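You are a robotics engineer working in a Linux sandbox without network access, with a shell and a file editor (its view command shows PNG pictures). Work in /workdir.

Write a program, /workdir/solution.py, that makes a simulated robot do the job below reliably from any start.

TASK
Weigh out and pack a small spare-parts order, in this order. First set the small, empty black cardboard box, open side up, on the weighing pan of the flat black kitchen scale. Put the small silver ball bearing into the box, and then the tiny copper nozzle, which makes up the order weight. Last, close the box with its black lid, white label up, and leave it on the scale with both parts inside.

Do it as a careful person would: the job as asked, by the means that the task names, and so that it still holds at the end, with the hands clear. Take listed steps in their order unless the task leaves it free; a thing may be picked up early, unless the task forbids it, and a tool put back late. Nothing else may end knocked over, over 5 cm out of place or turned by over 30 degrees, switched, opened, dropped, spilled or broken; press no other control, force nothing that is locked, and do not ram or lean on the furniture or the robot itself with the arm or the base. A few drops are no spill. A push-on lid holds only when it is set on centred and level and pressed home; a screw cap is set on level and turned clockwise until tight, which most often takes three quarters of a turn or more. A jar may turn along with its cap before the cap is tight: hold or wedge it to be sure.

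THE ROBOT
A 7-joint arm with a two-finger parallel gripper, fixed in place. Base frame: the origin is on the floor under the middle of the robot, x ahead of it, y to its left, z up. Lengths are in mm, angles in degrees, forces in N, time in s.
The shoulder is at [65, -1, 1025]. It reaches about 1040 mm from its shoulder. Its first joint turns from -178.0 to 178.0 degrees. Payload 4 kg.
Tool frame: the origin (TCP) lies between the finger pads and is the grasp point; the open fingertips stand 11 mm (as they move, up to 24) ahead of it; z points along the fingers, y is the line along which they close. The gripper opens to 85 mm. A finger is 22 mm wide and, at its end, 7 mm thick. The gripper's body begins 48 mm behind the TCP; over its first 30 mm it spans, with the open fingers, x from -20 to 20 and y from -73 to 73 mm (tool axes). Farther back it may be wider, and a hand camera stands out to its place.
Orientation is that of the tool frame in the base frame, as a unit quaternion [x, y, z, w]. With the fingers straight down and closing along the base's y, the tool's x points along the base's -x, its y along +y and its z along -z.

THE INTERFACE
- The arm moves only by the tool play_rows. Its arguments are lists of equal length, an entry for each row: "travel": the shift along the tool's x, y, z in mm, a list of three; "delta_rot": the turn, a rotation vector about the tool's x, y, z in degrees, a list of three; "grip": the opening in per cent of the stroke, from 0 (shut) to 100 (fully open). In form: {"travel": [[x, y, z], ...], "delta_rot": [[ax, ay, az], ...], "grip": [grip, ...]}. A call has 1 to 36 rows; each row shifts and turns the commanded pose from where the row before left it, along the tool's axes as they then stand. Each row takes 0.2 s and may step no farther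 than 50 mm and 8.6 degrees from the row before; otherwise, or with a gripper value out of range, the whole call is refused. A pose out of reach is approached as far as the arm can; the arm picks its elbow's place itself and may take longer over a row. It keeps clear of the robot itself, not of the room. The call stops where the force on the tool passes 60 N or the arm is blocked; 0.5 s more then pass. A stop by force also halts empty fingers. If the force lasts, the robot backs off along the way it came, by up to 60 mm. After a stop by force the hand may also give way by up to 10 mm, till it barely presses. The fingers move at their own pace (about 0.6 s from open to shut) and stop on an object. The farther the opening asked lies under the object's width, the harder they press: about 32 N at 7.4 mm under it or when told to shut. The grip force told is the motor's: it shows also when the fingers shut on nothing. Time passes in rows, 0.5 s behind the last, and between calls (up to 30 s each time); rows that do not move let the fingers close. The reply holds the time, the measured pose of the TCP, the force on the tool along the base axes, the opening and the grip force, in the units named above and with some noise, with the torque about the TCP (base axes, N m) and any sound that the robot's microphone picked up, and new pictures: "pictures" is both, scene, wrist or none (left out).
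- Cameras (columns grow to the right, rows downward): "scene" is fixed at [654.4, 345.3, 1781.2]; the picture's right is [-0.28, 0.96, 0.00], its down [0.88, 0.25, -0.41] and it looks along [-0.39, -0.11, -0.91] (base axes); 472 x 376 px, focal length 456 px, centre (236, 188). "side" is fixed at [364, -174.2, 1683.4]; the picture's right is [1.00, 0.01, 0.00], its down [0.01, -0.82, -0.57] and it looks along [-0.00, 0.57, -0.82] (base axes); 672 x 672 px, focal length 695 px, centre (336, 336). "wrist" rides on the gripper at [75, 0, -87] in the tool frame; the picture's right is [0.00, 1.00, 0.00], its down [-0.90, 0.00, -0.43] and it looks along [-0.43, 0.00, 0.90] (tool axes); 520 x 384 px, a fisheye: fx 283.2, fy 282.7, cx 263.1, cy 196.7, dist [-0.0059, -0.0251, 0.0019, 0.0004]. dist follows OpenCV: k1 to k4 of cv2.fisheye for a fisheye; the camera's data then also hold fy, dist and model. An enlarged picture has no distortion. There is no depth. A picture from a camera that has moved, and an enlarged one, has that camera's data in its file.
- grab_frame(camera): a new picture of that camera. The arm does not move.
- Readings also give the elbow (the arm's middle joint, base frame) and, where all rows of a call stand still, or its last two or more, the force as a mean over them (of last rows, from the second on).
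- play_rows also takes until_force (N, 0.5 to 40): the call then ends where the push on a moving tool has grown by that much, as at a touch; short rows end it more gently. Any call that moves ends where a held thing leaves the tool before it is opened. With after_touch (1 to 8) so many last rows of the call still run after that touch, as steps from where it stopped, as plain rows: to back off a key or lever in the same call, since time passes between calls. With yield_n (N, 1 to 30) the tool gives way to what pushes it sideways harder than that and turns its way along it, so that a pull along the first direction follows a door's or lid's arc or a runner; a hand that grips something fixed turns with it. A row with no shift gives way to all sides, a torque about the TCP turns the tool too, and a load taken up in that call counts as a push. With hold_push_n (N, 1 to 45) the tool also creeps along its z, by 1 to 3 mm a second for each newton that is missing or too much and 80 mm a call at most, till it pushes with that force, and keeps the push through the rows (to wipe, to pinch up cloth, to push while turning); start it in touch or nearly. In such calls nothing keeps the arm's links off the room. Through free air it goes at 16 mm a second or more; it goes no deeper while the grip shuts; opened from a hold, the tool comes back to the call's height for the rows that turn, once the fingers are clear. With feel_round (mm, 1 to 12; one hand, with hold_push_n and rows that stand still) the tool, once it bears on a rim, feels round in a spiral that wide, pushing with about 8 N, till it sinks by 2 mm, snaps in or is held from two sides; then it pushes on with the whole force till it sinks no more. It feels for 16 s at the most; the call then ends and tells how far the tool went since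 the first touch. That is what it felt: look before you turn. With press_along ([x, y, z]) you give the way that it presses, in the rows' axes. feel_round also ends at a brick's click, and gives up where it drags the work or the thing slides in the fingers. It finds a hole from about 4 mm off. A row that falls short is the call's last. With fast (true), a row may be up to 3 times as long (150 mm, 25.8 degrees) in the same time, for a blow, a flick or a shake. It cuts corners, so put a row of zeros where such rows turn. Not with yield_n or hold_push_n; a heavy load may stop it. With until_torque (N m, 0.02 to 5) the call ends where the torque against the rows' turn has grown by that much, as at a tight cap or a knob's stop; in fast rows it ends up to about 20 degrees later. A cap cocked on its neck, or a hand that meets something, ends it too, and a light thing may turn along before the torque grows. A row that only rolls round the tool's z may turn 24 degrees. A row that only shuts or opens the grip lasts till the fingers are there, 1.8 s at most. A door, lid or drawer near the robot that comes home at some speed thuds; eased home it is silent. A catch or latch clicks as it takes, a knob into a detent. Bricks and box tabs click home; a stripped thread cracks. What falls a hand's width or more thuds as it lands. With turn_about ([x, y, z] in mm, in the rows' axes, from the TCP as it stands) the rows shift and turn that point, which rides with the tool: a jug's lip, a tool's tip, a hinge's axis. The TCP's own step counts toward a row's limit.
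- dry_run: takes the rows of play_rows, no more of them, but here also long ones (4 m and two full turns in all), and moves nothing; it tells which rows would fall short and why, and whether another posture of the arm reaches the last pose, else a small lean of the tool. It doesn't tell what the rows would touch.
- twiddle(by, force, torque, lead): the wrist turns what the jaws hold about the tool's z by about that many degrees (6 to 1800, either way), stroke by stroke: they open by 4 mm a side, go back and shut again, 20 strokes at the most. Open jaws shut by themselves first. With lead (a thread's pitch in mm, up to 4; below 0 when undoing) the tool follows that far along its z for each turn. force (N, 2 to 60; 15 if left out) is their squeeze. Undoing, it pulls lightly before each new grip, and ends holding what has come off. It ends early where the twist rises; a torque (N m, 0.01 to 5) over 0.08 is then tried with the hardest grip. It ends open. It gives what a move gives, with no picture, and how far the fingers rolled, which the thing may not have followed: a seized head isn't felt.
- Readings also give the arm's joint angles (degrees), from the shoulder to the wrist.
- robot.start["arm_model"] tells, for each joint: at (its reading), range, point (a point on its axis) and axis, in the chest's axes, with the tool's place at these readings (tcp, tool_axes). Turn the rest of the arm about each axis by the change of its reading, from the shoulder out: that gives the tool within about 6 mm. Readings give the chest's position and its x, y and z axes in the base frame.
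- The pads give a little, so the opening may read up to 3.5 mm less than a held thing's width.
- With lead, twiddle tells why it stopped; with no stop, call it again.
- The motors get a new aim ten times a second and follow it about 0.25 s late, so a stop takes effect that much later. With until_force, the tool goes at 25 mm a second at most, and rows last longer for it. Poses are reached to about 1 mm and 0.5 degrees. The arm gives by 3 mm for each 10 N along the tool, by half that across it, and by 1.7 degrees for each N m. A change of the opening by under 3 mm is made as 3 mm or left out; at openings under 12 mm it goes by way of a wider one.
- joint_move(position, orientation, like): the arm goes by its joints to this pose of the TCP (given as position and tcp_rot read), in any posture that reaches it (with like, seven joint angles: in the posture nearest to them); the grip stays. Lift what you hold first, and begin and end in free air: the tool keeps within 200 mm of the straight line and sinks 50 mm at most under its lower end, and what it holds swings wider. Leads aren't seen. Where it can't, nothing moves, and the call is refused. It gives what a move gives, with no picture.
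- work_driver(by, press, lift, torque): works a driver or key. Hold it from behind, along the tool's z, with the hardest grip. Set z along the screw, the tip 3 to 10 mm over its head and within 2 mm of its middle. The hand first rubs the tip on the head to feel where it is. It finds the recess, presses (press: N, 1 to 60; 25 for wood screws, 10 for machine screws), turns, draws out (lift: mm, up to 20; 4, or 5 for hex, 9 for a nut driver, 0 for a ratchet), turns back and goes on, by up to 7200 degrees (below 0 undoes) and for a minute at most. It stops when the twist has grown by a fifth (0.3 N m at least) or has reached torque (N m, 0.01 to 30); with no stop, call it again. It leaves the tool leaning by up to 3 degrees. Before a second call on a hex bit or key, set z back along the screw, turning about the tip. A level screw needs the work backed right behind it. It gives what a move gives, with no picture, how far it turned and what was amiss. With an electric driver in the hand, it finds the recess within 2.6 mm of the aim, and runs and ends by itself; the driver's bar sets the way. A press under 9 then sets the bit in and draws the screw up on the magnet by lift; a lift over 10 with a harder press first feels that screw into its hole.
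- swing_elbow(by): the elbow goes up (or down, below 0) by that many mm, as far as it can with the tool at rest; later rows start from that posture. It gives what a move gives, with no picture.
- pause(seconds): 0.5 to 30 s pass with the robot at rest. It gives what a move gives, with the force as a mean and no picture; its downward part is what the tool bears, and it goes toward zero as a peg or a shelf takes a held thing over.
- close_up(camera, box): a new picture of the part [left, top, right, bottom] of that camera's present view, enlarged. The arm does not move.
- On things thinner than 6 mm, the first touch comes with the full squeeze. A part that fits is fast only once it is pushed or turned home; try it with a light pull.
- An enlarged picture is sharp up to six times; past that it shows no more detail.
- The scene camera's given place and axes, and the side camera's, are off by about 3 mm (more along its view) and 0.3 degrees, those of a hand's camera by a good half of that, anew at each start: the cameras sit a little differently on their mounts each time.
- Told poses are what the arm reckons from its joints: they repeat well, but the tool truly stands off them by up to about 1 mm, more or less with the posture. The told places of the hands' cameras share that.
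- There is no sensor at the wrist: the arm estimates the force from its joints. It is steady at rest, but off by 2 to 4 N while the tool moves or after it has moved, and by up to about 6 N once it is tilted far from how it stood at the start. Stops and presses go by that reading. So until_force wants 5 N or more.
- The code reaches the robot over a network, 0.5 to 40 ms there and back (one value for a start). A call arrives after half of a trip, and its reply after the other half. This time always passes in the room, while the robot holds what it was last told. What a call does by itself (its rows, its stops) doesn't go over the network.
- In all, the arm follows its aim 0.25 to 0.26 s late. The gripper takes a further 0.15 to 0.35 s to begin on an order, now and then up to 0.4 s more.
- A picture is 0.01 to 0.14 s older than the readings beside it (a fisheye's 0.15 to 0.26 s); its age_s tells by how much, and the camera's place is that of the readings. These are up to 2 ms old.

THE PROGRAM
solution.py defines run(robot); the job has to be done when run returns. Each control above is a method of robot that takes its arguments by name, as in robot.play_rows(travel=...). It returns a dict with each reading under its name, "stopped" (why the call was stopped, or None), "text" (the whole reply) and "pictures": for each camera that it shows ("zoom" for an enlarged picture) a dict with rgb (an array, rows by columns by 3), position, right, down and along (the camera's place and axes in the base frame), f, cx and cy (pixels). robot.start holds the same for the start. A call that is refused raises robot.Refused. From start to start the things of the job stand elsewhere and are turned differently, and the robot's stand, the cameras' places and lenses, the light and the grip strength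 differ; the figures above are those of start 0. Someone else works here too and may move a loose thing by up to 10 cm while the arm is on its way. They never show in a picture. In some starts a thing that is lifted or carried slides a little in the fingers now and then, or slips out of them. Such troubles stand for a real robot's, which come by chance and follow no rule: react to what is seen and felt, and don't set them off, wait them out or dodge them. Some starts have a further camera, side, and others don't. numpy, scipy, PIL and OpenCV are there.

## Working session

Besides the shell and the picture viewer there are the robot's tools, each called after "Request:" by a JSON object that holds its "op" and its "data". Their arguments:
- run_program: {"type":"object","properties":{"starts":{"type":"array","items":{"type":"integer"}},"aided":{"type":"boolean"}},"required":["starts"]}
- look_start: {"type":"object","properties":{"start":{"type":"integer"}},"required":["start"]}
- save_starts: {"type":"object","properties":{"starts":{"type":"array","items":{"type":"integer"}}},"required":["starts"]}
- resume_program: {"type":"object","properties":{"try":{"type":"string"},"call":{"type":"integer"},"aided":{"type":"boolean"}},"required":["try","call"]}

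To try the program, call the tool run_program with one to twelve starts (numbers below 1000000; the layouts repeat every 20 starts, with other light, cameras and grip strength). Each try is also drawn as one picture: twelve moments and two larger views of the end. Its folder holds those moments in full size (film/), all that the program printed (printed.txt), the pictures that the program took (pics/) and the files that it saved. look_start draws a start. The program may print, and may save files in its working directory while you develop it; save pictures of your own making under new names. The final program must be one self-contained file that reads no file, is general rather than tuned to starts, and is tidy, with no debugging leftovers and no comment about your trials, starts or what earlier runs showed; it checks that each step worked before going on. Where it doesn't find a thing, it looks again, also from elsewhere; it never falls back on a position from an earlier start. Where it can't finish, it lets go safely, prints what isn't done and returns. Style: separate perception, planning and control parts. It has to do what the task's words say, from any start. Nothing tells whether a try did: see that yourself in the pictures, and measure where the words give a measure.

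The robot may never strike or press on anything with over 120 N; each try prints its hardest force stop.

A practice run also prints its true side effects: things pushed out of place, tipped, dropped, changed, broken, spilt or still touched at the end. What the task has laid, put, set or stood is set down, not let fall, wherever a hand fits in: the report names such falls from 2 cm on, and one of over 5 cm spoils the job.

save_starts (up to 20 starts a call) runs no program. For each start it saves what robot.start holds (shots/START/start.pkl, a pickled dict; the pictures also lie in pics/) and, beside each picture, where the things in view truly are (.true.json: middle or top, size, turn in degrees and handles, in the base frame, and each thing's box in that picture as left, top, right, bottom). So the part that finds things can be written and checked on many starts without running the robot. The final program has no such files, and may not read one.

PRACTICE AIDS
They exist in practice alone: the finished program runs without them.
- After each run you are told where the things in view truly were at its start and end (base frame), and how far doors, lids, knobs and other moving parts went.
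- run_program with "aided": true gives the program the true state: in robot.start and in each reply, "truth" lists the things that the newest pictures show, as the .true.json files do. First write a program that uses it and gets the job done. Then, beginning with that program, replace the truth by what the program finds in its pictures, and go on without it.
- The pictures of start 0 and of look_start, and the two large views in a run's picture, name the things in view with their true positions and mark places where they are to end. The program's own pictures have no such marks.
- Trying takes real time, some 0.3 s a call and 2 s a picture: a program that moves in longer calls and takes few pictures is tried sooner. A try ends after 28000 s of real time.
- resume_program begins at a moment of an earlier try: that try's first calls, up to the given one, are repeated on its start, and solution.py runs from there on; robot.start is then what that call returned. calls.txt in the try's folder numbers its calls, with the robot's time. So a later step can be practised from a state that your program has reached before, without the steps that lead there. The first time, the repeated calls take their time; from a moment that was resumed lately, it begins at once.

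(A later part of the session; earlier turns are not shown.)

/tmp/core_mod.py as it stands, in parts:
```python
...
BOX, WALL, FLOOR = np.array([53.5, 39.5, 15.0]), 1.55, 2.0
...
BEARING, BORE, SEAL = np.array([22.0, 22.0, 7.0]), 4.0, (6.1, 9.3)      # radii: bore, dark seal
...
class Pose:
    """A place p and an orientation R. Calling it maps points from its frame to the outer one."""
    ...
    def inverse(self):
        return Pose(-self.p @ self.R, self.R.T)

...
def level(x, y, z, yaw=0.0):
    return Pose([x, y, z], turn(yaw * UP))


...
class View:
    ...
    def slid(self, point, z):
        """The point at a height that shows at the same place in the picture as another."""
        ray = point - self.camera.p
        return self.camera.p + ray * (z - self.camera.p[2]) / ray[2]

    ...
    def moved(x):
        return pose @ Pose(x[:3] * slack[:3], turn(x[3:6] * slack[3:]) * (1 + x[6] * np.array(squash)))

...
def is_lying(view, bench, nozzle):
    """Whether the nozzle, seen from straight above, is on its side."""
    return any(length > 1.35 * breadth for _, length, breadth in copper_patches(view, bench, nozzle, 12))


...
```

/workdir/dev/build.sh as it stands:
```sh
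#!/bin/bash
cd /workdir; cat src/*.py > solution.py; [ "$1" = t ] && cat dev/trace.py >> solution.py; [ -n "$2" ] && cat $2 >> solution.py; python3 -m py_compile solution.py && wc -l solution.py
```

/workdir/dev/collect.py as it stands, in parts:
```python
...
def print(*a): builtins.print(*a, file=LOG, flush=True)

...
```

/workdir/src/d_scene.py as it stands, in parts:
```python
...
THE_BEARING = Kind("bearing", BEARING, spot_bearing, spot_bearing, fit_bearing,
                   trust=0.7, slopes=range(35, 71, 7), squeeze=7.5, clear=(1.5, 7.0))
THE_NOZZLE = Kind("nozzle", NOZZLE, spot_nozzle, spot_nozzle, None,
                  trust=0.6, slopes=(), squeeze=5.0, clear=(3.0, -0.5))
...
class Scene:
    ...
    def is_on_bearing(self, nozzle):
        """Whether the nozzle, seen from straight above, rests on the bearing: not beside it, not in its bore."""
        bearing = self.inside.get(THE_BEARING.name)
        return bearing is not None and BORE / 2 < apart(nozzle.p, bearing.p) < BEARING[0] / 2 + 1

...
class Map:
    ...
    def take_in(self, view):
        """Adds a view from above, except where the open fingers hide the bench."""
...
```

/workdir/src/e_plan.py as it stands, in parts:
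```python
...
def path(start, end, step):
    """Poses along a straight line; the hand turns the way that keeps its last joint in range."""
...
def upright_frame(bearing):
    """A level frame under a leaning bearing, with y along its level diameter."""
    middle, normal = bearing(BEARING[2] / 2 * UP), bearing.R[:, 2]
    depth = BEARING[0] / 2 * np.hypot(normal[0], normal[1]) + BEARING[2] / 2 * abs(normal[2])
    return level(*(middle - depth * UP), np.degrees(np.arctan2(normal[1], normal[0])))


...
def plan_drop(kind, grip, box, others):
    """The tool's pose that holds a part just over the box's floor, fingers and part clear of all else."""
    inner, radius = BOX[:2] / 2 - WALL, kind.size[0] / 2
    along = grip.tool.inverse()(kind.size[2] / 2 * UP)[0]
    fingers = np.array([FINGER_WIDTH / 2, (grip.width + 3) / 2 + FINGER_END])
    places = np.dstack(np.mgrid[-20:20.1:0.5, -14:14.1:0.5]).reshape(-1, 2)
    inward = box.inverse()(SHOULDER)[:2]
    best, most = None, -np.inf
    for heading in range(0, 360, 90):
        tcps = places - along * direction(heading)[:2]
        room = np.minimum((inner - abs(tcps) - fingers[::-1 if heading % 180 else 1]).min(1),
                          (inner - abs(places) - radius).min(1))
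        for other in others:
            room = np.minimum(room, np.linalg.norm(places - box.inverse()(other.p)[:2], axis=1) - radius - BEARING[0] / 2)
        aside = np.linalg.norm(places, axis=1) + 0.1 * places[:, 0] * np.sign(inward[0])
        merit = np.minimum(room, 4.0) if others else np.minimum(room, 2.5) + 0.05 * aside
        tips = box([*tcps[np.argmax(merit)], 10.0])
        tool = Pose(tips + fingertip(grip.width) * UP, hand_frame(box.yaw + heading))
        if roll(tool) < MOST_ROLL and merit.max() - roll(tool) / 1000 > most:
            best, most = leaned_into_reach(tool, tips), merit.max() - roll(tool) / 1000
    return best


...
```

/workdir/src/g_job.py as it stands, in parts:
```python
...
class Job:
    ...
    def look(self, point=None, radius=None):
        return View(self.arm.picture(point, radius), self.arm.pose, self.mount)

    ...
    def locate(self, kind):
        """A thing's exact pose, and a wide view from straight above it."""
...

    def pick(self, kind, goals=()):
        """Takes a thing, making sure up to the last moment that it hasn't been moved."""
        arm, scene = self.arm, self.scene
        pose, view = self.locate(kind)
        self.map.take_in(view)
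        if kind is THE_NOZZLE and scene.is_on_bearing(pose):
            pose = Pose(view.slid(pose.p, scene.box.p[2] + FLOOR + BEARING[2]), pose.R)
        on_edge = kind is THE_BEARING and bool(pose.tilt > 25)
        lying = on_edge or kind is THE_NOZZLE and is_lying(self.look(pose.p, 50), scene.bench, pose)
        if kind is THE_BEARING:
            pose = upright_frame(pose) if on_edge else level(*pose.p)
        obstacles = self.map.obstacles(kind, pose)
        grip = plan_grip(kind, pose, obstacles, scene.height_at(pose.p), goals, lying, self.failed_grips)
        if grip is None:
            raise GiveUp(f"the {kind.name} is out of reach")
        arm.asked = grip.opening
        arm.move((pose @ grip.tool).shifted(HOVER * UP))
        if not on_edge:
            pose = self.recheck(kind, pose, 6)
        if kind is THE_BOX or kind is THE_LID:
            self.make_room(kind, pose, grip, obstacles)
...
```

```bash
cd /workdir; grep "^plan_grip(noz\|RAISED.*\(met\|left\)" runs/021_start123/log.txt | sed -E 's/arr\([0-9, ]*\)//; s/\(\[[^)]*\)//; s/RAISED Setback//' | cut -c1-175 | tail -19; n=$(grep -n "RAISED.*met" runs/021_start123/log.txt | head -1 | cut -d: -f1); sed -n "$((n-4)),$((n-1))p" runs/021_start123/log.txt | cut -c1-190; grep find_scale runs/021_start123/log.txt | tail -1
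```

```text
plan_grip(nozzle [559.5 509.8 880.0 y148.8 t0.0]  880.01 () True ()) -> grip[6.5 -0.0 25.2 y180.0 t30.0]w8.0 0.4s TRUE [559.0, 509.0, 883.0] y65.0 t86 foot878.0
plan_grip(nozzle [563.4 511.9 880.0 y170.2 t0.0]  880.01 () True ()) -> grip[-1.6 0.0 25.7 y180.0 t12.0]w8.0 0.2s TRUE [562.0, 511.0, 883.0] y86.0 t86 foot878.0
plan_grip(nozzle [560.5 525.1 880.0 y-157.8 t0.0]  880.01 () True ()) -> grip[-3.0 0.0 25.5 y180.0 t9.0]w8.0 0.3s TRUE [559.0, 524.0, 883.0] y-61.0 t86 foot878.0
pick( nozzle)  the fingers met something on the way to the nozzle TRUE [559.0, 524.0, 883.0] y-61.0 t86 foot878.0
plan_grip(nozzle [560.3 525.4 880.0 y-157.6 t0.0]  880.01 () True ) -> grip[5.9 -0.0 25.5 y180.0 t9.0]w8.0 0.2s TRUE [559.0, 524.0, 883.0] y-61.0 t86 foot878.0
pick( nozzle)  the fingers met something on the way to the nozzle TRUE [559.0, 524.0, 883.0] y-61.0 t86 foot878.0
plan_grip(nozzle [560.3 525.8 880.0 y-157.4 t0.0]  880.01 () True ) -> grip[2.7 -2.7 25.7 y135.0 t24.0]w8.0 0.2s TRUE [559.0, 524.0, 883.0] y-61.0 t86 foot878.0
pick( nozzle)  the fingers met something on the way to the nozzle TRUE [559.0, 524.0, 883.0] y-61.0 t86 foot878.0
plan_grip(nozzle [560.4 525.7 880.0 y-158.1 t0.0]  880.01 () True ) -> grip[-0.2 0.1 25.8 y150.0 t15.0]w8.0 0.2s TRUE [559.0, 524.0, 883.0] y-61.0 t86 foot878.0
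plan_grip(nozzle [559.7 534.8 880.0 y174.8 t0.0]  880.01 () True ) -> grip[-0.3 0.0 25.8 y180.0 t15.0]w8.0 0.2s TRUE [559.0, 534.0, 883.0] y-89.0 t86 foot878.0
pick( nozzle)  the fingers met something on the way to the nozzle TRUE [559.0, 534.0, 883.0] y-89.0 t86 foot878.0
plan_grip(nozzle [559.2 535.5 880.0 y173.2 t0.0]  880.01 () True ) -> grip[-0.3 0.0 25.8 y180.0 t15.0]w8.0 0.2s TRUE [559.0, 534.0, 883.0] y-89.0 t86 foot878.0
plan_grip(nozzle [559.3 533.7 880.0 y-160.0 t0.0]  880.01 () True ) -> grip[-1.6 0.0 25.7 y180.0 t12.0]w8.0 0.2s TRUE [559.0, 533.0, 883.0] y-68.0 t86 foot880.0
pick( nozzle)  the fingers met something on the way to the nozzle TRUE [559.0, 533.0, 883.0] y-68.0 t86 foot880.0
plan_grip(nozzle [558.7 533.6 880.0 y-159.4 t0.0]  880.01 () True ) -> grip[5.9 -0.0 25.5 y180.0 t9.0]w8.0 0.3s TRUE [559.0, 533.0, 883.0] y-68.0 t86 foot880.0
pick( nozzle)  the fingers met something on the way to the nozzle TRUE [559.0, 533.0, 883.0] y-68.0 t86 foot880.0
plan_grip(nozzle [559.2 533.5 880.0 y-159.8 t0.0]  880.01 () True ) -> grip[5.5 -5.5 24.9 y135.0 t33.0]w8.0 0.2s TRUE [559.0, 533.0, 883.0] y-68.0 t86 foot880.0
pick( nozzle)  stopped in row 1: the held thing left the tool; the commanded pose is now the measured one TRUE [568.0, 528.0, 883.0] y-74.0 t86 foot880.0
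plan_grip(nozzle [569.7 528.6 880.0 y-164.7 t0.0]  880.01 () True ) -> grip[-1.6 0.0 25.7 y180.0 t12.0]w8.0 0.1s TRUE [568.0, 528.0, 883.0] y-74.0 t86 foot880.0
confirm( nozzle V69 [560.5 525.1 880.0 y-157.8 t0.0]) -> [561.2 525.2 880.0 y-157.8 t0.0] 0.0s TRUE [559.0, 524.0, 883.0] y-61.0 t86 foot878.0
   #190 play_ n3 [563.1 526.5 924.8 y22.4 t8.8] w20.0/0.0 F[2.1, -2.2, -0.8] j3=-13.7 j4=26.2 t194.1  
   #191 play_ n2 [563.9 526.2 926.1 y21.9 t9.1] w20.0/0.0 F[1.2, -0.8, -0.9] j3=-13.7 j4=27.4 t195.0  
   #192 play_ n5 [563.4 526.8 923.6 y21.9 t9.4] w20.0/0.1 F[0.8, -1.2, 0.1] j3=-13.7 j4=28.8 t196.3 stopped in row 4: the force on the tool changed by 
find_scale( V139 [417.3 533.2 880. ] 110) -> True 0.2s
```

```bash
cd /workdir; dev/build.sh; awk 'length>120{print FILENAME": "FNR": "length}' src/*.py; python3 - <<'EOF'
import ast,re,collections
s=open('/workdir/solution.py').read(); t=ast.parse(s)
words=collections.Counter(re.findall(r'\w+',s))
for n in ast.walk(t):
    if isinstance(n,(ast.FunctionDef,ast.ClassDef)) and words[n.name]<2: print('unused',n.name)
    if isinstance(n,ast.Name) and isinstance(n.ctx,ast.Store) and words[n.id]<2: print('unused',n.id)
    if isinstance(n,ast.FunctionDef):
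        loads={m.id for m in ast.walk(n) if isinstance(m,ast.Name) and isinstance(m.ctx,ast.Load)}
        for m in ast.walk(n):
            if isinstance(m,ast.Name) and isinstance(m.ctx,ast.Store) and m.id not in loads and m.id!='_': print('local',n.name,m.id)
        for a in n.args.args:
            if a.arg not in loads and a.arg!='self': print('arg',n.name,a.arg)
        if n.end_lineno-n.lineno>32: print('long',n.name,n.end_lineno-n.lineno)
EOF
```

```text
1348 solution.py
src/e_plan.py: 205: 122
long fit_edges 44
arg spot_rim bench
arg spot_lid bench
arg spot_bearing bench
unused __call__
unused __matmul__
long pick 35
```

```bash
cd /workdir; python3 - <<'EOF'
def sub(f,a,b):
    s=open(f).read(); assert s.count(a)==1,(f,a,s.count(a)); open(f,'w').write(s.replace(a,b))
sub('src/e_plan.py','''        for other in others:
            room = np.minimum(room, np.linalg.norm(places - box.inverse()(other.p)[:2], axis=1) - radius - BEARING[0] / 2)
''','''        for other in others:
            distance = np.linalg.norm(places - box.inverse()(other.p)[:2], axis=1)
            room = np.minimum(room, distance - radius - BEARING[0] / 2)
''')
sub('src/g_job.py','''    def pick(self, kind, goals=()):
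        """Takes a thing, making sure up to the last moment that it hasn't been moved."""
        arm, scene = self.arm, self.scene
        pose, view = self.locate(kind)
        self.map.take_in(view)
        if kind is THE_NOZZLE and scene.is_on_bearing(pose):
            pose = Pose(view.slid(pose.p, scene.box.p[2] + FLOOR + BEARING[2]), pose.R)
        on_edge = kind is THE_BEARING and bool(pose.tilt > 25)
        lying = on_edge or kind is THE_NOZZLE and is_lying(self.look(pose.p, 50), scene.bench, pose)
        if kind is THE_BEARING:
            pose = upright_frame(pose) if on_edge else level(*pose.p)
        obstacles = self.map.obstacles(kind, pose)
''','''    def size_up(self, kind):
        """The frame in which a thing is to be gripped, and whether the thing is on its side."""
        scene = self.scene
        pose, view = self.locate(kind)
        self.map.take_in(view)
        if kind is THE_BEARING:
            return (upright_frame(pose), True) if pose.tilt > 25 else (level(*pose.p), False)
        if kind is not THE_NOZZLE:
            return pose, False
        if scene.is_on_bearing(pose):
            pose = Pose(view.slid(pose.p, scene.box.p[2] + FLOOR + BEARING[2]), pose.R)
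        return pose, is_lying(self.look(pose.p, 50), scene.bench, pose)

    def pick(self, kind, goals=()):
        """Takes a thing, making sure up to the last moment that it hasn't been moved."""
        arm, scene = self.arm, self.scene
        pose, lying = self.size_up(kind)
        on_edge = lying and kind is THE_BEARING
        obstacles = self.map.obstacles(kind, pose)
''')
EOF
dev/build.sh t; cat > dev/check.py <<'EOF'
"""compact check of traced+aided runs"""
import sys,glob,os,pickle,re,numpy as np
for d in sorted(sum((glob.glob(f'/workdir/runs/{p}*') for p in sys.argv[1:]),[])):
    L=open(d+'/log.txt').read(); pr=open(d+'/printed.txt').read().strip().split('\n')
    sc=[float(x) for x in re.findall(r'^find\(.*-> (\d\.\d+)\[',L,re.M)]
    b=re.search(r'measure_bench.*-> \(([\d.]+)',L).group(1)
    print(os.path.basename(d),pr[-1][:8],'bench',b,'minscore',min(sc),'closings',L.count('\nis_closed'),L.strip().split('\n')[-1])
EOF
```

```text
1438 solution.py
```

Request:
{"op": "run_program", "data": {"starts": [212,213,214,215,216,217,218,219,220,221,222,223], "aided": true}}

```text
start 212: the program ran to its end; ended at 148 s after 125 calls; force stops 0; side effects: none; picture: runs/022_start212/film.png
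truly, at the start (base frame, mm): nozzle box middle [365.0, 367.0, 887.0], turned -94.0 degrees; kitchen scale pan top [444.0, 543.0, 898.0], turned -45.0 degrees; ball bearing middle [751.0, 255.0, 883.0], turned 48.0 degrees; copper nozzle middle [542.0, 156.0, 886.0], turned 94.0 degrees; nozzle box lid middle [532.0, 224.0, 886.0], turned 47.0 degrees; kitchen scale tare button middle [409.0, 431.0, 899.0], slid to -0.0 (shut 0.0, open 2.0); kitchen scale middle [431.0, 531.0, 889.0], turned -45.0 degrees
truly, at the end (base frame, mm): nozzle box middle [444.0, 546.0, 905.0], turned -135.0 degrees; kitchen scale pan top [444.0, 543.0, 898.0], turned -45.0 degrees; ball bearing middle [445.0, 541.0, 903.0], turned 168.0 degrees; copper nozzle middle [452.0, 557.0, 906.0], turned 110.0 degrees; nozzle box lid middle [445.0, 546.0, 908.0], turned 45.0 degrees; kitchen scale middle [431.0, 531.0, 889.0], turned -45.0 degrees; kitchen scale tare button middle [409.0, 431.0, 899.0], slid to -0.0 (shut 0.0, open 2.0); frame corner screw middle [352.0, 737.0, 902.0], turned to 0.0 degrees (shut 0.0, open 1440.0); frame corner middle [389.0, 744.0, 889.0], turned -45.0 degrees; steel parts dish middle [721.0, 531.0, 901.0], turned -45.0 degrees; orange test cube middle [700.0, 679.0, 890.0], turned 5.0 degrees; white test cube middle [741.0, 656.0, 890.0], turned -20.0 degrees; blue test cube middle [759.0, 615.0, 890.0], turned -45.0 degrees; glass wash jar middle [261.0, 856.0, 925.0], turned -45.0 degrees; filament dryer dial middle [512.0, 908.0, 923.0], turned to 0.0 degrees (shut 0.0, open 180.0); spares case latch middle [803.0, 337.0, 965.0], slid to 0.0 (shut 0.0, open 26.0)
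truly, parts that move: kitchen scale tare button slides from 0 (shut) to 2 (open) mm: -0 at the start, -0 to -0 on the way, -0 at the end; spares case latch slides from 0 (shut) to 26 (open) mm: 0 at the start, 0 to 0 on the way, 0 at the end; spares case lid turns from 0 (shut) to 96 (open) degrees: -0 at the start, -0 to -0 on the way, -0 at the end; frame corner screw turns from 0 (shut) to 1440 (open) degrees: 0 at the start, 0 to 0 on the way, 0 at the end; filament dryer dial turns from 0 (shut) to 180 (open) degrees: 0 at the start, 0 to 0 on the way, 0 at the end; printer door turns from 0 (shut) to 100 (open) degrees: 57.1 at the start, 57.1 to 57.1 on the way, 57.1 at the end
Done: the box stands closed on the scale with the bearing and the nozzle in it.

start 213: the program ran to its end; ended at 145 s after 123 calls; force stops 0; side effects: none; picture: runs/022_start213/film.png
truly, at the start (base frame, mm): nozzle box middle [579.0, 362.0, 887.0], turned -46.0 degrees; kitchen scale pan top [479.0, 508.0, 898.0], turned -45.0 degrees; ball bearing middle [687.0, 289.0, 883.0], turned -55.0 degrees; copper nozzle middle [489.0, 350.0, 886.0], turned -72.0 degrees; nozzle box lid middle [698.0, 195.0, 886.0], turned 123.0 degrees; kitchen scale tare button middle [445.0, 395.0, 899.0], slid to -0.0 (shut 0.0, open 2.0); kitchen scale middle [466.0, 495.0, 889.0], turned -45.0 degrees
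truly, at the end (base frame, mm): nozzle box middle [481.0, 513.0, 905.0], turned 45.0 degrees; kitchen scale pan top [479.0, 508.0, 898.0], turned -45.0 degrees; ball bearing middle [482.0, 507.0, 903.0], turned 54.0 degrees; copper nozzle middle [490.0, 522.0, 906.0], turned -71.0 degrees; nozzle box lid middle [481.0, 513.0, 908.0], turned -135.0 degrees; kitchen scale middle [466.0, 495.0, 889.0], turned -45.0 degrees; kitchen scale tare button middle [445.0, 395.0, 899.0], slid to -0.0 (shut 0.0, open 2.0); frame corner screw middle [387.0, 702.0, 902.0], turned to 0.0 degrees (shut 0.0, open 1440.0); frame corner middle [425.0, 708.0, 889.0], turned -45.0 degrees; steel parts dish middle [756.0, 495.0, 901.0], turned -45.0 degrees; orange test cube middle [735.0, 644.0, 890.0], turned 5.0 degrees; white test cube middle [776.0, 621.0, 890.0], turned -20.0 degrees; blue test cube middle [795.0, 580.0, 890.0], turned -45.0 degrees; glass wash jar middle [297.0, 820.0, 925.0], turned -45.0 degrees; filament dryer dial middle [547.0, 873.0, 923.0], turned to 0.0 degrees (shut 0.0, open 180.0); spares case latch middle [839.0, 301.0, 965.0], slid to 0.0 (shut 0.0, open 26.0)
truly, parts that move: kitchen scale tare button slides from 0 (shut) to 2 (open) mm: -0 at the start, -0 to -0 on the way, -0 at the end; spares case latch slides from 0 (shut) to 26 (open) mm: 0 at the start, 0 to 0 on the way, 0 at the end; spares case lid turns from 0 (shut) to 96 (open) degrees: -0 at the start, -0 to -0 on the way, -0 at the end; frame corner screw turns from 0 (shut) to 1440 (open) degrees: 0 at the start, 0 to 0 on the way, 0 at the end; filament dryer dial turns from 0 (shut) to 180 (open) degrees: 0 at the start, 0 to 0 on the way, 0 at the end
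Done: the box stands closed on the scale with the bearing and the nozzle in it.

start 214: the program ran to its end; ended at 149 s after 127 calls; force stops 0; side effects: none; picture: runs/022_start214/film.png
truly, at the start (base frame, mm): nozzle box middle [548.0, 572.0, 887.0], turned 87.0 degrees; kitchen scale pan top [409.0, 508.0, 898.0], turned -45.0 degrees; ball bearing middle [527.0, 211.0, 883.0], turned 37.0 degrees; copper nozzle middle [496.0, 275.0, 886.0], turned 168.0 degrees; nozzle box lid middle [641.0, 42.0, 886.0], turned -68.0 degrees; kitchen scale tare button middle [374.0, 395.0, 899.0], slid to -0.0 (shut 0.0, open 2.0); kitchen scale middle [396.0, 495.0, 889.0], turned -45.0 degrees; frame corner screw middle [317.0, 701.0, 902.0], turned to 0.0 degrees (shut 0.0, open 1440.0); frame corner middle [354.0, 708.0, 889.0], turned -45.0 degrees; steel parts dish middle [686.0, 495.0, 901.0], turned -45.0 degrees
truly, at the end (base frame, mm): nozzle box middle [409.0, 509.0, 905.0], turned 45.0 degrees; kitchen scale pan top [409.0, 508.0, 898.0], turned -45.0 degrees; ball bearing middle [410.0, 504.0, 903.0], turned 142.0 degrees; copper nozzle middle [418.0, 520.0, 906.0], turned 168.0 degrees; nozzle box lid middle [409.0, 509.0, 908.0], turned 45.0 degrees; kitchen scale middle [396.0, 495.0, 889.0], turned -45.0 degrees; kitchen scale tare button middle [374.0, 395.0, 899.0], slid to -0.0 (shut 0.0, open 2.0); frame corner screw middle [317.0, 701.0, 902.0], turned to 0.0 degrees (shut 0.0, open 1440.0); frame corner middle [354.0, 708.0, 889.0], turned -45.0 degrees; steel parts dish middle [686.0, 495.0, 901.0], turned -45.0 degrees; orange test cube middle [665.0, 643.0, 890.0], turned 5.0 degrees; white test cube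 middle [706.0, 621.0, 890.0], turned -20.0 degrees; blue test cube middle [724.0, 580.0, 890.0], turned -45.0 degrees; glass wash jar middle [226.0, 820.0, 925.0], turned -45.0 degrees; spares case latch middle [768.0, 301.0, 965.0], slid to 0.0 (shut 0.0, open 26.0); filament dryer dial middle [477.0, 873.0, 923.0], turned to 0.0 degrees (shut 0.0, open 180.0)
truly, parts that move: kitchen scale tare button slides from 0 (shut) to 2 (open) mm: -0 at the start, -0 to -0 on the way, -0 at the end; frame corner screw turns from 0 (shut) to 1440 (open) degrees: 0 at the start, 0 to 0 on the way, 0 at the end; spares case latch slides from 0 (shut) to 26 (open) mm: 0 at the start, 0 to 0 on the way, 0 at the end; spares case lid turns from 0 (shut) to 96 (open) degrees: -0 at the start, -0 to -0 on the way, -0 at the end; filament dryer dial turns from 0 (shut) to 180 (open) degrees: 0 at the start, 0 to 0 on the way, 0 at the end; printer door turns from 0 (shut) to 100 (open) degrees: 57.1 at the start, 57.1 to 57.1 on the way, 57.1 at the end
Done: the box stands closed on the scale with the bearing and the nozzle in it.

start 215: the program ran to its end; ended at 145 s after 125 calls; force stops 0; side effects: none; picture: runs/022_start215/film.png
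truly, at the start (base frame, mm): nozzle box middle [441.0, 320.0, 887.0], turned -54.0 degrees; kitchen scale pan top [409.0, 508.0, 898.0], turned -45.0 degrees; ball bearing middle [569.0, 437.0, 883.0], turned 65.0 degrees; copper nozzle middle [576.0, 298.0, 886.0], turned -69.0 degrees; nozzle box lid middle [558.0, 241.0, 886.0], turned 68.0 degrees; kitchen scale tare button middle [374.0, 395.0, 899.0], slid to -0.0 (shut 0.0, open 2.0); kitchen scale middle [396.0, 495.0, 889.0], turned -45.0 degrees
truly, at the end (base frame, mm): nozzle box middle [405.0, 510.0, 905.0], turned -134.0 degrees; kitchen scale pan top [409.0, 508.0, 898.0], turned -45.0 degrees; ball bearing middle [407.0, 505.0, 903.0], turned 143.0 degrees; copper nozzle middle [414.0, 521.0, 906.0], turned -76.0 degrees; nozzle box lid middle [405.0, 510.0, 908.0], turned 46.0 degrees; kitchen scale middle [396.0, 495.0, 889.0], turned -45.0 degrees; kitchen scale tare button middle [374.0, 395.0, 899.0], slid to -0.0 (shut 0.0, open 2.0); frame corner screw middle [317.0, 701.0, 902.0], turned to 0.0 degrees (shut 0.0, open 1440.0); frame corner middle [354.0, 708.0, 889.0], turned -45.0 degrees; steel parts dish middle [686.0, 495.0, 901.0], turned -45.0 degrees; orange test cube middle [665.0, 643.0, 890.0], turned 5.0 degrees; white test cube middle [706.0, 621.0, 890.0], turned -20.0 degrees; blue test cube middle [724.0, 580.0, 890.0], turned -45.0 degrees; glass wash jar middle [226.0, 820.0, 925.0], turned -45.0 degrees; filament dryer dial middle [477.0, 873.0, 923.0], turned to 0.0 degrees (shut 0.0, open 180.0); spares case latch middle [768.0, 301.0, 965.0], slid to 0.0 (shut 0.0, open 26.0)
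truly, parts that move: kitchen scale tare button slides from 0 (shut) to 2 (open) mm: -0 at the start, -0 to -0 on the way, -0 at the end; spares case latch slides from 0 (shut) to 26 (open) mm: 0 at the start, 0 to 0 on the way, 0 at the end; spares case lid turns from 0 (shut) to 96 (open) degrees: -0 at the start, -0 to -0 on the way, -0 at the end; frame corner screw turns from 0 (shut) to 1440 (open) degrees: 0 at the start, 0 to 0 on the way, 0 at the end; filament dryer dial turns from 0 (shut) to 180 (open) degrees: 0 at the start, 0 to 0 on the way, 0 at the end
Done: the box stands closed on the scale with the bearing and the nozzle in it.

start 216: the program ran to its end; ended at 173 s after 158 calls; force stops 0; side effects: none; picture: runs/022_start216/film.png
truly, at the start (base frame, mm): nozzle box middle [553.0, 392.0, 887.0], turned 161.0 degrees; kitchen scale pan top [373.0, 472.0, 898.0], turned -45.0 degrees; ball bearing middle [597.0, 340.0, 883.0], turned -130.0 degrees; copper nozzle middle [503.0, 146.0, 886.0], turned 160.0 degrees; nozzle box lid middle [264.0, 320.0, 886.0], turned 1.0 degrees; kitchen scale tare button middle [339.0, 360.0, 899.0], slid to -0.0 (shut 0.0, open 2.0); kitchen scale middle [360.0, 460.0, 889.0], turned -45.0 degrees; frame corner screw middle [281.0, 666.0, 902.0], turned to 0.0 degrees (shut 0.0, open 1440.0); frame corner middle [319.0, 673.0, 889.0], turned -45.0 degrees
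truly, at the end (base frame, mm): nozzle box middle [372.0, 479.0, 905.0], turned -135.0 degrees; kitchen scale pan top [373.0, 473.0, 898.0], turned -45.0 degrees; ball bearing middle [375.0, 474.0, 903.0], turned 9.0 degrees; copper nozzle middle [382.0, 491.0, 906.0], turned 168.0 degrees; nozzle box lid middle [372.0, 478.0, 908.0], turned 45.0 degrees; kitchen scale middle [360.0, 460.0, 889.0], turned -45.0 degrees; kitchen scale tare button middle [339.0, 360.0, 899.0], slid to -0.0 (shut 0.0, open 2.0); frame corner screw middle [281.0, 666.0, 902.0], turned to 0.0 degrees (shut 0.0, open 1440.0); frame corner middle [319.0, 673.0, 889.0], turned -45.0 degrees; steel parts dish middle [650.0, 460.0, 901.0], turned -45.0 degrees; orange test cube middle [629.0, 608.0, 890.0], turned 5.0 degrees; white test cube middle [670.0, 586.0, 890.0], turned -20.0 degrees; blue test cube middle [689.0, 545.0, 890.0], turned -45.0 degrees; glass wash jar middle [191.0, 785.0, 925.0], turned -45.0 degrees; filament dryer dial middle [441.0, 837.0, 923.0], turned to 0.0 degrees (shut 0.0, open 180.0); spares case latch middle [733.0, 266.0, 965.0], slid to 0.0 (shut 0.0, open 26.0)
truly, parts that move: kitchen scale tare button slides from 0 (shut) to 2 (open) mm: -0 at the start, -0 to -0 on the way, -0 at the end; frame corner screw turns from 0 (shut) to 1440 (open) degrees: 0 at the start, 0 to 0 on the way, 0 at the end; spares case latch slides from 0 (shut) to 26 (open) mm: 0 at the start, 0 to 0 on the way, 0 at the end; spares case lid turns from 0 (shut) to 96 (open) degrees: -0 at the start, -0 to -0 on the way, -0 at the end; filament dryer dial turns from 0 (shut) to 180 (open) degrees: 0 at the start, 0 to 0 on the way, 0 at the end
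Trying again: the thing slipped out of the fingers.
Trying again: the bearing has moved.
Done: the box stands closed on the scale with the bearing and the nozzle in it.

start 217: the program ran to its end; ended at 480 s after 451 calls; force stops 0; side effects: none; picture: runs/022_start217/film.png
truly, at the start (base frame, mm): nozzle box middle [533.0, 393.0, 887.0], turned -21.0 degrees; kitchen scale pan top [444.0, 543.0, 898.0], turned -45.0 degrees; ball bearing middle [467.0, 376.0, 883.0], turned 96.0 degrees; copper nozzle middle [623.0, 227.0, 886.0], turned -137.0 degrees; nozzle box lid middle [598.0, 180.0, 886.0], turned 40.0 degrees; kitchen scale tare button middle [409.0, 431.0, 899.0], slid to -0.0 (shut 0.0, open 2.0)
truly, at the end (base frame, mm): nozzle box middle [436.0, 576.0, 905.0], turned 45.0 degrees; kitchen scale pan top [444.0, 543.0, 898.0], turned -45.0 degrees; ball bearing middle [439.0, 570.0, 903.0], turned -174.0 degrees; copper nozzle middle [446.0, 588.0, 906.0], turned -131.0 degrees; nozzle box lid middle [436.0, 576.0, 908.0], turned 45.0 degrees; kitchen scale middle [431.0, 531.0, 889.0], turned -45.0 degrees; kitchen scale tare button middle [409.0, 431.0, 899.0], slid to -0.0 (shut 0.0, open 2.0); frame corner screw middle [352.0, 737.0, 902.0], turned to 0.0 degrees (shut 0.0, open 1440.0); frame corner middle [389.0, 744.0, 889.0], turned -45.0 degrees; orange test cube middle [700.0, 679.0, 890.0], turned 5.0 degrees; steel parts dish middle [721.0, 531.0, 901.0], turned -45.0 degrees; white test cube middle [741.0, 656.0, 890.0], turned -20.0 degrees; glass wash jar middle [261.0, 856.0, 925.0], turned -45.0 degrees; blue test cube middle [759.0, 615.0, 890.0], turned -45.0 degrees; filament dryer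 dial middle [512.0, 908.0, 923.0], turned to 0.0 degrees (shut 0.0, open 180.0); filament dryer cord middle [684.0, 813.0, 891.0]
truly, parts that move: kitchen scale tare button slides from 0 (shut) to 2 (open) mm: -0 at the start, -0 to -0 on the way, -0 at the end; spares case latch slides from 0 (shut) to 26 (open) mm: 0 at the start, 0 to 0 on the way, 0 at the end; spares case lid turns from 0 (shut) to 96 (open) degrees: -0 at the start, -0 to -0 on the way, -0 at the end; frame corner screw turns from 0 (shut) to 1440 (open) degrees: 0 at the start, 0 to 0 on the way, 0 at the end; filament dryer dial turns from 0 (shut) to 180 (open) degrees: 0 at the start, 0 to 0 on the way, 0 at the end
Not done: the box is not closed (too many setbacks).

start 218: the program ran to its end; ended at 171 s after 139 calls; force stops 0; side effects: none; picture: runs/022_start218/film.png
truly, at the start (base frame, mm): nozzle box middle [569.0, 561.0, 887.0], turned -65.0 degrees; kitchen scale pan top [409.0, 508.0, 898.0], turned -45.0 degrees; ball bearing middle [644.0, 396.0, 883.0], turned 56.0 degrees; copper nozzle middle [595.0, 207.0, 886.0], turned 66.0 degrees; nozzle box lid middle [588.0, 120.0, 886.0], turned -46.0 degrees; kitchen scale tare button middle [374.0, 395.0, 899.0], slid to -0.0 (shut 0.0, open 2.0)
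truly, at the end (base frame, mm): nozzle box middle [407.0, 512.0, 905.0], turned 46.0 degrees; kitchen scale pan top [409.0, 508.0, 898.0], turned -45.0 degrees; ball bearing middle [409.0, 507.0, 903.0], turned 129.0 degrees; copper nozzle middle [415.0, 525.0, 906.0], turned 85.0 degrees; nozzle box lid middle [407.0, 512.0, 908.0], turned 46.0 degrees; kitchen scale middle [396.0, 495.0, 889.0], turned -45.0 degrees; kitchen scale tare button middle [374.0, 395.0, 899.0], slid to -0.0 (shut 0.0, open 2.0); frame corner screw middle [317.0, 702.0, 902.0], turned to 0.0 degrees (shut 0.0, open 1440.0); frame corner middle [354.0, 708.0, 889.0], turned -45.0 degrees; steel parts dish middle [685.0, 495.0, 901.0], turned -46.0 degrees; orange test cube middle [664.0, 644.0, 890.0], turned 5.0 degrees; white test cube middle [705.0, 621.0, 890.0], turned -20.0 degrees; blue test cube middle [724.0, 580.0, 890.0], turned -45.0 degrees; glass wash jar middle [226.0, 820.0, 925.0], turned -45.0 degrees; filament dryer dial middle [476.0, 873.0, 923.0], turned to 0.0 degrees (shut 0.0, open 180.0); spares case latch middle [768.0, 301.0, 965.0], slid to 0.0 (shut 0.0, open 26.0)
truly, parts that move: kitchen scale tare button slides from 0 (shut) to 2 (open) mm: -0 at the start, -0 to -0 on the way, -0 at the end; spares case latch slides from 0 (shut) to 26 (open) mm: 0 at the start, 0 to 0 on the way, 0 at the end; spares case lid turns from 0 (shut) to 96 (open) degrees: -0 at the start, -0 to -0 on the way, -0 at the end; frame corner screw turns from 0 (shut) to 1440 (open) degrees: 0 at the start, 0 to 0 on the way, 0 at the end; filament dryer dial turns from 0 (shut) to 180 (open) degrees: 0 at the start, 0 to 0 on the way, 0 at the end; printer door turns from 0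 (shut) to 100 (open) degrees: 57.1 at the start, 57.1 to 57.1 on the way, 57.1 at the end
Trying again: the fingers met something on the way to the box.
Done: the box stands closed on the scale with the bearing and the nozzle in it.

start 219: the program ran to its end; ended at 169 s after 148 calls; force stops 0; side effects: none; picture: runs/022_start219/film.png
truly, at the start (base frame, mm): nozzle box middle [599.0, 322.0, 887.0], turned 25.0 degrees; kitchen scale pan top [444.0, 473.0, 898.0], turned -45.0 degrees; ball bearing middle [661.0, 111.0, 883.0], turned 81.0 degrees; copper nozzle middle [577.0, 122.0, 886.0], turned -52.0 degrees; nozzle box lid middle [445.0, 189.0, 886.0], turned -38.0 degrees; kitchen scale tare button middle [409.0, 360.0, 899.0], slid to -0.0 (shut 0.0, open 2.0)
truly, at the end (base frame, mm): nozzle box middle [441.0, 475.0, 905.0], turned 45.0 degrees; kitchen scale pan top [444.0, 473.0, 898.0], turned -45.0 degrees; ball bearing middle [441.0, 470.0, 903.0], turned -161.0 degrees; copper nozzle middle [450.0, 485.0, 903.0], turned 128.0 degrees; nozzle box lid middle [441.0, 475.0, 908.0], turned 45.0 degrees; kitchen scale middle [431.0, 460.0, 889.0], turned -45.0 degrees; kitchen scale tare button middle [409.0, 360.0, 899.0], slid to -0.0 (shut 0.0, open 2.0); frame corner screw middle [352.0, 666.0, 902.0], turned to 0.0 degrees (shut 0.0, open 1440.0); frame corner middle [390.0, 673.0, 889.0], turned -45.0 degrees; steel parts dish middle [721.0, 460.0, 901.0], turned -45.0 degrees; orange test cube middle [700.0, 608.0, 890.0], turned 5.0 degrees; white test cube middle [741.0, 586.0, 890.0], turned -20.0 degrees; blue test cube middle [759.0, 545.0, 890.0], turned -45.0 degrees; glass wash jar middle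 [261.0, 785.0, 925.0], turned -45.0 degrees; filament dryer dial middle [512.0, 837.0, 923.0], turned to 0.0 degrees (shut 0.0, open 180.0); spares case latch middle [803.0, 266.0, 965.0], slid to 0.0 (shut 0.0, open 26.0)
truly, parts that move: kitchen scale tare button slides from 0 (shut) to 2 (open) mm: -0 at the start, -0 to -0 on the way, -0 at the end; spares case latch slides from 0 (shut) to 26 (open) mm: 0 at the start, 0 to 0 on the way, 0 at the end; spares case lid turns from 0 (shut) to 96 (open) degrees: -0 at the start, -0 to -0 on the way, -0 at the end; frame corner screw turns from 0 (shut) to 1440 (open) degrees: 0 at the start, 0 to 0 on the way, 0 at the end; filament dryer dial turns from 0 (shut) to 180 (open) degrees: 0 at the start, 0 to 0 on the way, 0 at the end
Trying again: the thing slipped out of the fingers.
Done: the box stands closed on the scale with the bearing and the nozzle in it.

start 220: the program ran to its end; ended at 189 s after 164 calls; force stops 0; side effects: none; picture: runs/022_start220/film.png
truly, at the start (base frame, mm): nozzle box middle [331.0, 342.0, 887.0], turned -33.0 degrees; kitchen scale pan top [409.0, 508.0, 898.0], turned -45.0 degrees; ball bearing middle [581.0, 101.0, 883.0], turned -64.0 degrees; copper nozzle middle [605.0, 152.0, 886.0], turned -85.0 degrees; nozzle box lid middle [536.0, 200.0, 886.0], turned 132.0 degrees; kitchen scale tare button middle [374.0, 395.0, 899.0], slid to -0.0 (shut 0.0, open 2.0); spares case latch middle [768.0, 301.0, 965.0], slid to 0.0 (shut 0.0, open 26.0); kitchen scale middle [396.0, 495.0, 889.0], turned -45.0 degrees
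truly, at the end (base frame, mm): nozzle box middle [407.0, 511.0, 905.0], turned 46.0 degrees; kitchen scale pan top [409.0, 508.0, 898.0], turned -45.0 degrees; ball bearing middle [408.0, 506.0, 903.0], turned 73.0 degrees; copper nozzle middle [415.0, 523.0, 906.0], turned -73.0 degrees; nozzle box lid middle [407.0, 511.0, 908.0], turned -134.0 degrees; kitchen scale middle [396.0, 495.0, 889.0], turned -45.0 degrees; kitchen scale tare button middle [374.0, 395.0, 899.0], slid to -0.0 (shut 0.0, open 2.0); frame corner screw middle [317.0, 702.0, 902.0], turned to 0.0 degrees (shut 0.0, open 1440.0); frame corner middle [354.0, 708.0, 889.0], turned -45.0 degrees; steel parts dish middle [686.0, 495.0, 901.0], turned -45.0 degrees; orange test cube middle [664.0, 644.0, 890.0], turned 5.0 degrees; white test cube middle [705.0, 621.0, 890.0], turned -20.0 degrees; blue test cube middle [724.0, 580.0, 890.0], turned -45.0 degrees; glass wash jar middle [226.0, 820.0, 925.0], turned -45.0 degrees; filament dryer dial middle [476.0, 873.0, 923.0], turned to 0.0 degrees (shut 0.0, open 180.0); spares case latch middle [768.0, 301.0, 965.0], slid to 0.0 (shut 0.0, open 26.0)
truly, parts that move: kitchen scale tare button slides from 0 (shut) to 2 (open) mm: -0 at the start, -0 to -0 on the way, -0 at the end; spares case latch slides from 0 (shut) to 26 (open) mm: 0 at the start, 0 to 0 on the way, 0 at the end; spares case lid turns from 0 (shut) to 96 (open) degrees: -0 at the start, -0 to -0 on the way, -0 at the end; frame corner screw turns from 0 (shut) to 1440 (open) degrees: 0 at the start, 0 to 0 on the way, 0 at the end; filament dryer dial turns from 0 (shut) to 180 (open) degrees: 0 at the start, 0 to 0 on the way, 0 at the end
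Trying again: the thing slipped out of the fingers.
Trying again: the lid has moved.
Done: the box stands closed on the scale with the bearing and the nozzle in it.

start 221: the program ran to its end; ended at 145 s after 124 calls; force stops 0; side effects: none; picture: runs/022_start221/film.png
truly, at the start (base frame, mm): nozzle box middle [477.0, 169.0, 887.0], turned -19.0 degrees; kitchen scale pan top [444.0, 473.0, 898.0], turned -45.0 degrees; ball bearing middle [622.0, 144.0, 883.0], turned -8.0 degrees; copper nozzle middle [550.0, 231.0, 886.0], turned -136.0 degrees; nozzle box lid middle [369.0, 276.0, 886.0], turned 32.0 degrees
truly, at the end (base frame, mm): nozzle box middle [443.0, 473.0, 905.0], turned 45.0 degrees; kitchen scale pan top [444.0, 473.0, 898.0], turned -45.0 degrees; ball bearing middle [444.0, 467.0, 903.0], turned 110.0 degrees; copper nozzle middle [449.0, 486.0, 906.0], turned -115.0 degrees; nozzle box lid middle [443.0, 473.0, 908.0], turned 45.0 degrees; kitchen scale middle [431.0, 460.0, 889.0], turned -45.0 degrees; kitchen scale tare button middle [409.0, 360.0, 899.0], slid to -0.0 (shut 0.0, open 2.0); frame corner screw middle [352.0, 666.0, 902.0], turned to 0.0 degrees (shut 0.0, open 1440.0); frame corner middle [390.0, 673.0, 889.0], turned -45.0 degrees; steel parts dish middle [721.0, 460.0, 901.0], turned -45.0 degrees; orange test cube middle [700.0, 608.0, 890.0], turned 5.0 degrees; white test cube middle [741.0, 586.0, 890.0], turned -20.0 degrees; blue test cube middle [759.0, 545.0, 890.0], turned -45.0 degrees; glass wash jar middle [261.0, 785.0, 925.0], turned -45.0 degrees; filament dryer dial middle [512.0, 837.0, 923.0], turned to 0.0 degrees (shut 0.0, open 180.0); spares case latch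 middle [803.0, 266.0, 965.0], slid to 0.0 (shut 0.0, open 26.0)
truly, parts that move: kitchen scale tare button slides from 0 (shut) to 2 (open) mm: -0 at the start, -0 to -0 on the way, -0 at the end; spares case latch slides from 0 (shut) to 26 (open) mm: 0 at the start, 0 to 0 on the way, 0 at the end; spares case lid turns from 0 (shut) to 96 (open) degrees: -0 at the start, -0 to -0 on the way, -0 at the end; frame corner screw turns from 0 (shut) to 1440 (open) degrees: 0 at the start, 0 to 0 on the way, 0 at the end; filament dryer dial turns from 0 (shut) to 180 (open) degrees: 0 at the start, 0 to 0 on the way, 0 at the end
Done: the box stands closed on the scale with the bearing and the nozzle in it.

start 222: the program ran to its end; ended at 152 s after 130 calls; force stops 0; side effects: none; picture: runs/022_start222/film.png
truly, at the start (base frame, mm): nozzle box middle [543.0, 84.0, 887.0], turned -39.0 degrees; kitchen scale pan top [409.0, 437.0, 898.0], turned -45.0 degrees; ball bearing middle [604.0, 322.0, 883.0], turned 165.0 degrees; copper nozzle middle [245.0, 334.0, 886.0], turned -156.0 degrees; nozzle box lid middle [409.0, 164.0, 886.0], turned 74.0 degrees; kitchen scale tare button middle [374.0, 325.0, 899.0], slid to -0.0 (shut 0.0, open 2.0); kitchen scale middle [396.0, 424.0, 889.0], turned -45.0 degrees; frame corner screw middle [317.0, 631.0, 902.0], turned to 0.0 degrees (shut 0.0, open 1440.0); frame corner middle [354.0, 637.0, 889.0], turned -45.0 degrees
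truly, at the end (base frame, mm): nozzle box middle [408.0, 440.0, 905.0], turned 45.0 degrees; kitchen scale pan top [409.0, 437.0, 898.0], turned -45.0 degrees; ball bearing middle [409.0, 435.0, 903.0], turned -92.0 degrees; copper nozzle middle [416.0, 451.0, 906.0], turned -177.0 degrees; nozzle box lid middle [408.0, 440.0, 908.0], turned 45.0 degrees; kitchen scale middle [396.0, 424.0, 889.0], turned -45.0 degrees; kitchen scale tare button middle [374.0, 325.0, 899.0], slid to -0.0 (shut 0.0, open 2.0); frame corner screw middle [317.0, 631.0, 902.0], turned to 0.0 degrees (shut 0.0, open 1440.0); frame corner middle [354.0, 637.0, 889.0], turned -45.0 degrees; steel parts dish middle [686.0, 425.0, 901.0], turned -45.0 degrees; orange test cube middle [664.0, 573.0, 890.0], turned 5.0 degrees; white test cube middle [705.0, 550.0, 890.0], turned -20.0 degrees; blue test cube middle [724.0, 509.0, 890.0], turned -45.0 degrees; glass wash jar middle [226.0, 750.0, 925.0], turned -45.0 degrees; filament dryer dial middle [476.0, 802.0, 923.0], turned to 0.0 degrees (shut 0.0, open 180.0); spares case latch middle [768.0, 231.0, 965.0], slid to 0.0 (shut 0.0, open 26.0)
truly, parts that move: kitchen scale tare button slides from 0 (shut) to 2 (open) mm: -0 at the start, -0 to -0 on the way, -0 at the end; frame corner screw turns from 0 (shut) to 1440 (open) degrees: 0 at the start, 0 to 0 on the way, 0 at the end; spares case latch slides from 0 (shut) to 26 (open) mm: 0 at the start, 0 to 0 on the way, 0 at the end; spares case lid turns from 0 (shut) to 96 (open) degrees: -0 at the start, -0 to -0 on the way, -0 at the end; filament dryer dial turns from 0 (shut) to 180 (open) degrees: 0 at the start, 0 to 0 on the way, 0 at the end
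Done: the box stands closed on the scale with the bearing and the nozzle in it.

start 223: the program ran to its end; ended at 202 s after 182 calls; force stops 0; side effects: none; picture: runs/022_start223/film.png
truly, at the start (base frame, mm): nozzle box middle [486.0, 372.0, 887.0], turned 155.0 degrees; kitchen scale pan top [444.0, 543.0, 898.0], turned -45.0 degrees; ball bearing middle [515.0, 310.0, 883.0], turned -47.0 degrees; copper nozzle middle [558.0, 501.0, 886.0], turned -29.0 degrees; nozzle box lid middle [616.0, 256.0, 886.0], turned 81.0 degrees; kitchen scale tare button middle [409.0, 431.0, 899.0], slid to -0.0 (shut 0.0, open 2.0)
truly, at the end (base frame, mm): nozzle box middle [439.0, 550.0, 905.0], turned -135.0 degrees; kitchen scale pan top [444.0, 543.0, 898.0], turned -45.0 degrees; ball bearing middle [440.0, 544.0, 903.0], turned 59.0 degrees; copper nozzle middle [446.0, 562.0, 906.0], turned -75.0 degrees; nozzle box lid middle [439.0, 550.0, 908.0], turned 45.0 degrees; kitchen scale middle [431.0, 531.0, 889.0], turned -45.0 degrees; kitchen scale tare button middle [409.0, 431.0, 899.0], slid to -0.0 (shut 0.0, open 2.0); frame corner screw middle [352.0, 737.0, 902.0], turned to 0.0 degrees (shut 0.0, open 1440.0); frame corner middle [389.0, 744.0, 889.0], turned -45.0 degrees; steel parts dish middle [721.0, 531.0, 901.0], turned -45.0 degrees; orange test cube middle [700.0, 679.0, 890.0], turned 5.0 degrees; white test cube middle [741.0, 656.0, 890.0], turned -20.0 degrees; blue test cube middle [759.0, 615.0, 890.0], turned -45.0 degrees; glass wash jar middle [261.0, 856.0, 925.0], turned -45.0 degrees; filament dryer dial middle [512.0, 908.0, 923.0], turned to 0.0 degrees (shut 0.0, open 180.0); spares case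 latch middle [803.0, 337.0, 965.0], slid to 0.0 (shut 0.0, open 26.0)
truly, parts that move: kitchen scale tare button slides from 0 (shut) to 2 (open) mm: -0 at the start, -0 to -0 on the way, -0 at the end; spares case latch slides from 0 (shut) to 26 (open) mm: 0 at the start, 0 to 0 on the way, 0 at the end; spares case lid turns from 0 (shut) to 96 (open) degrees: -0 at the start, -0 to -0 on the way, -0 at the end; frame corner screw turns from 0 (shut) to 1440 (open) degrees: 0 at the start, 0 to 0 on the way, 0 at the end; filament dryer dial turns from 0 (shut) to 180 (open) degrees: 0 at the start, 0 to 0 on the way, 0 at the end
Trying again: the thing slipped out of the fingers.
Trying again: the bearing has moved.
Done: the box stands closed on the scale with the bearing and the nozzle in it.
```

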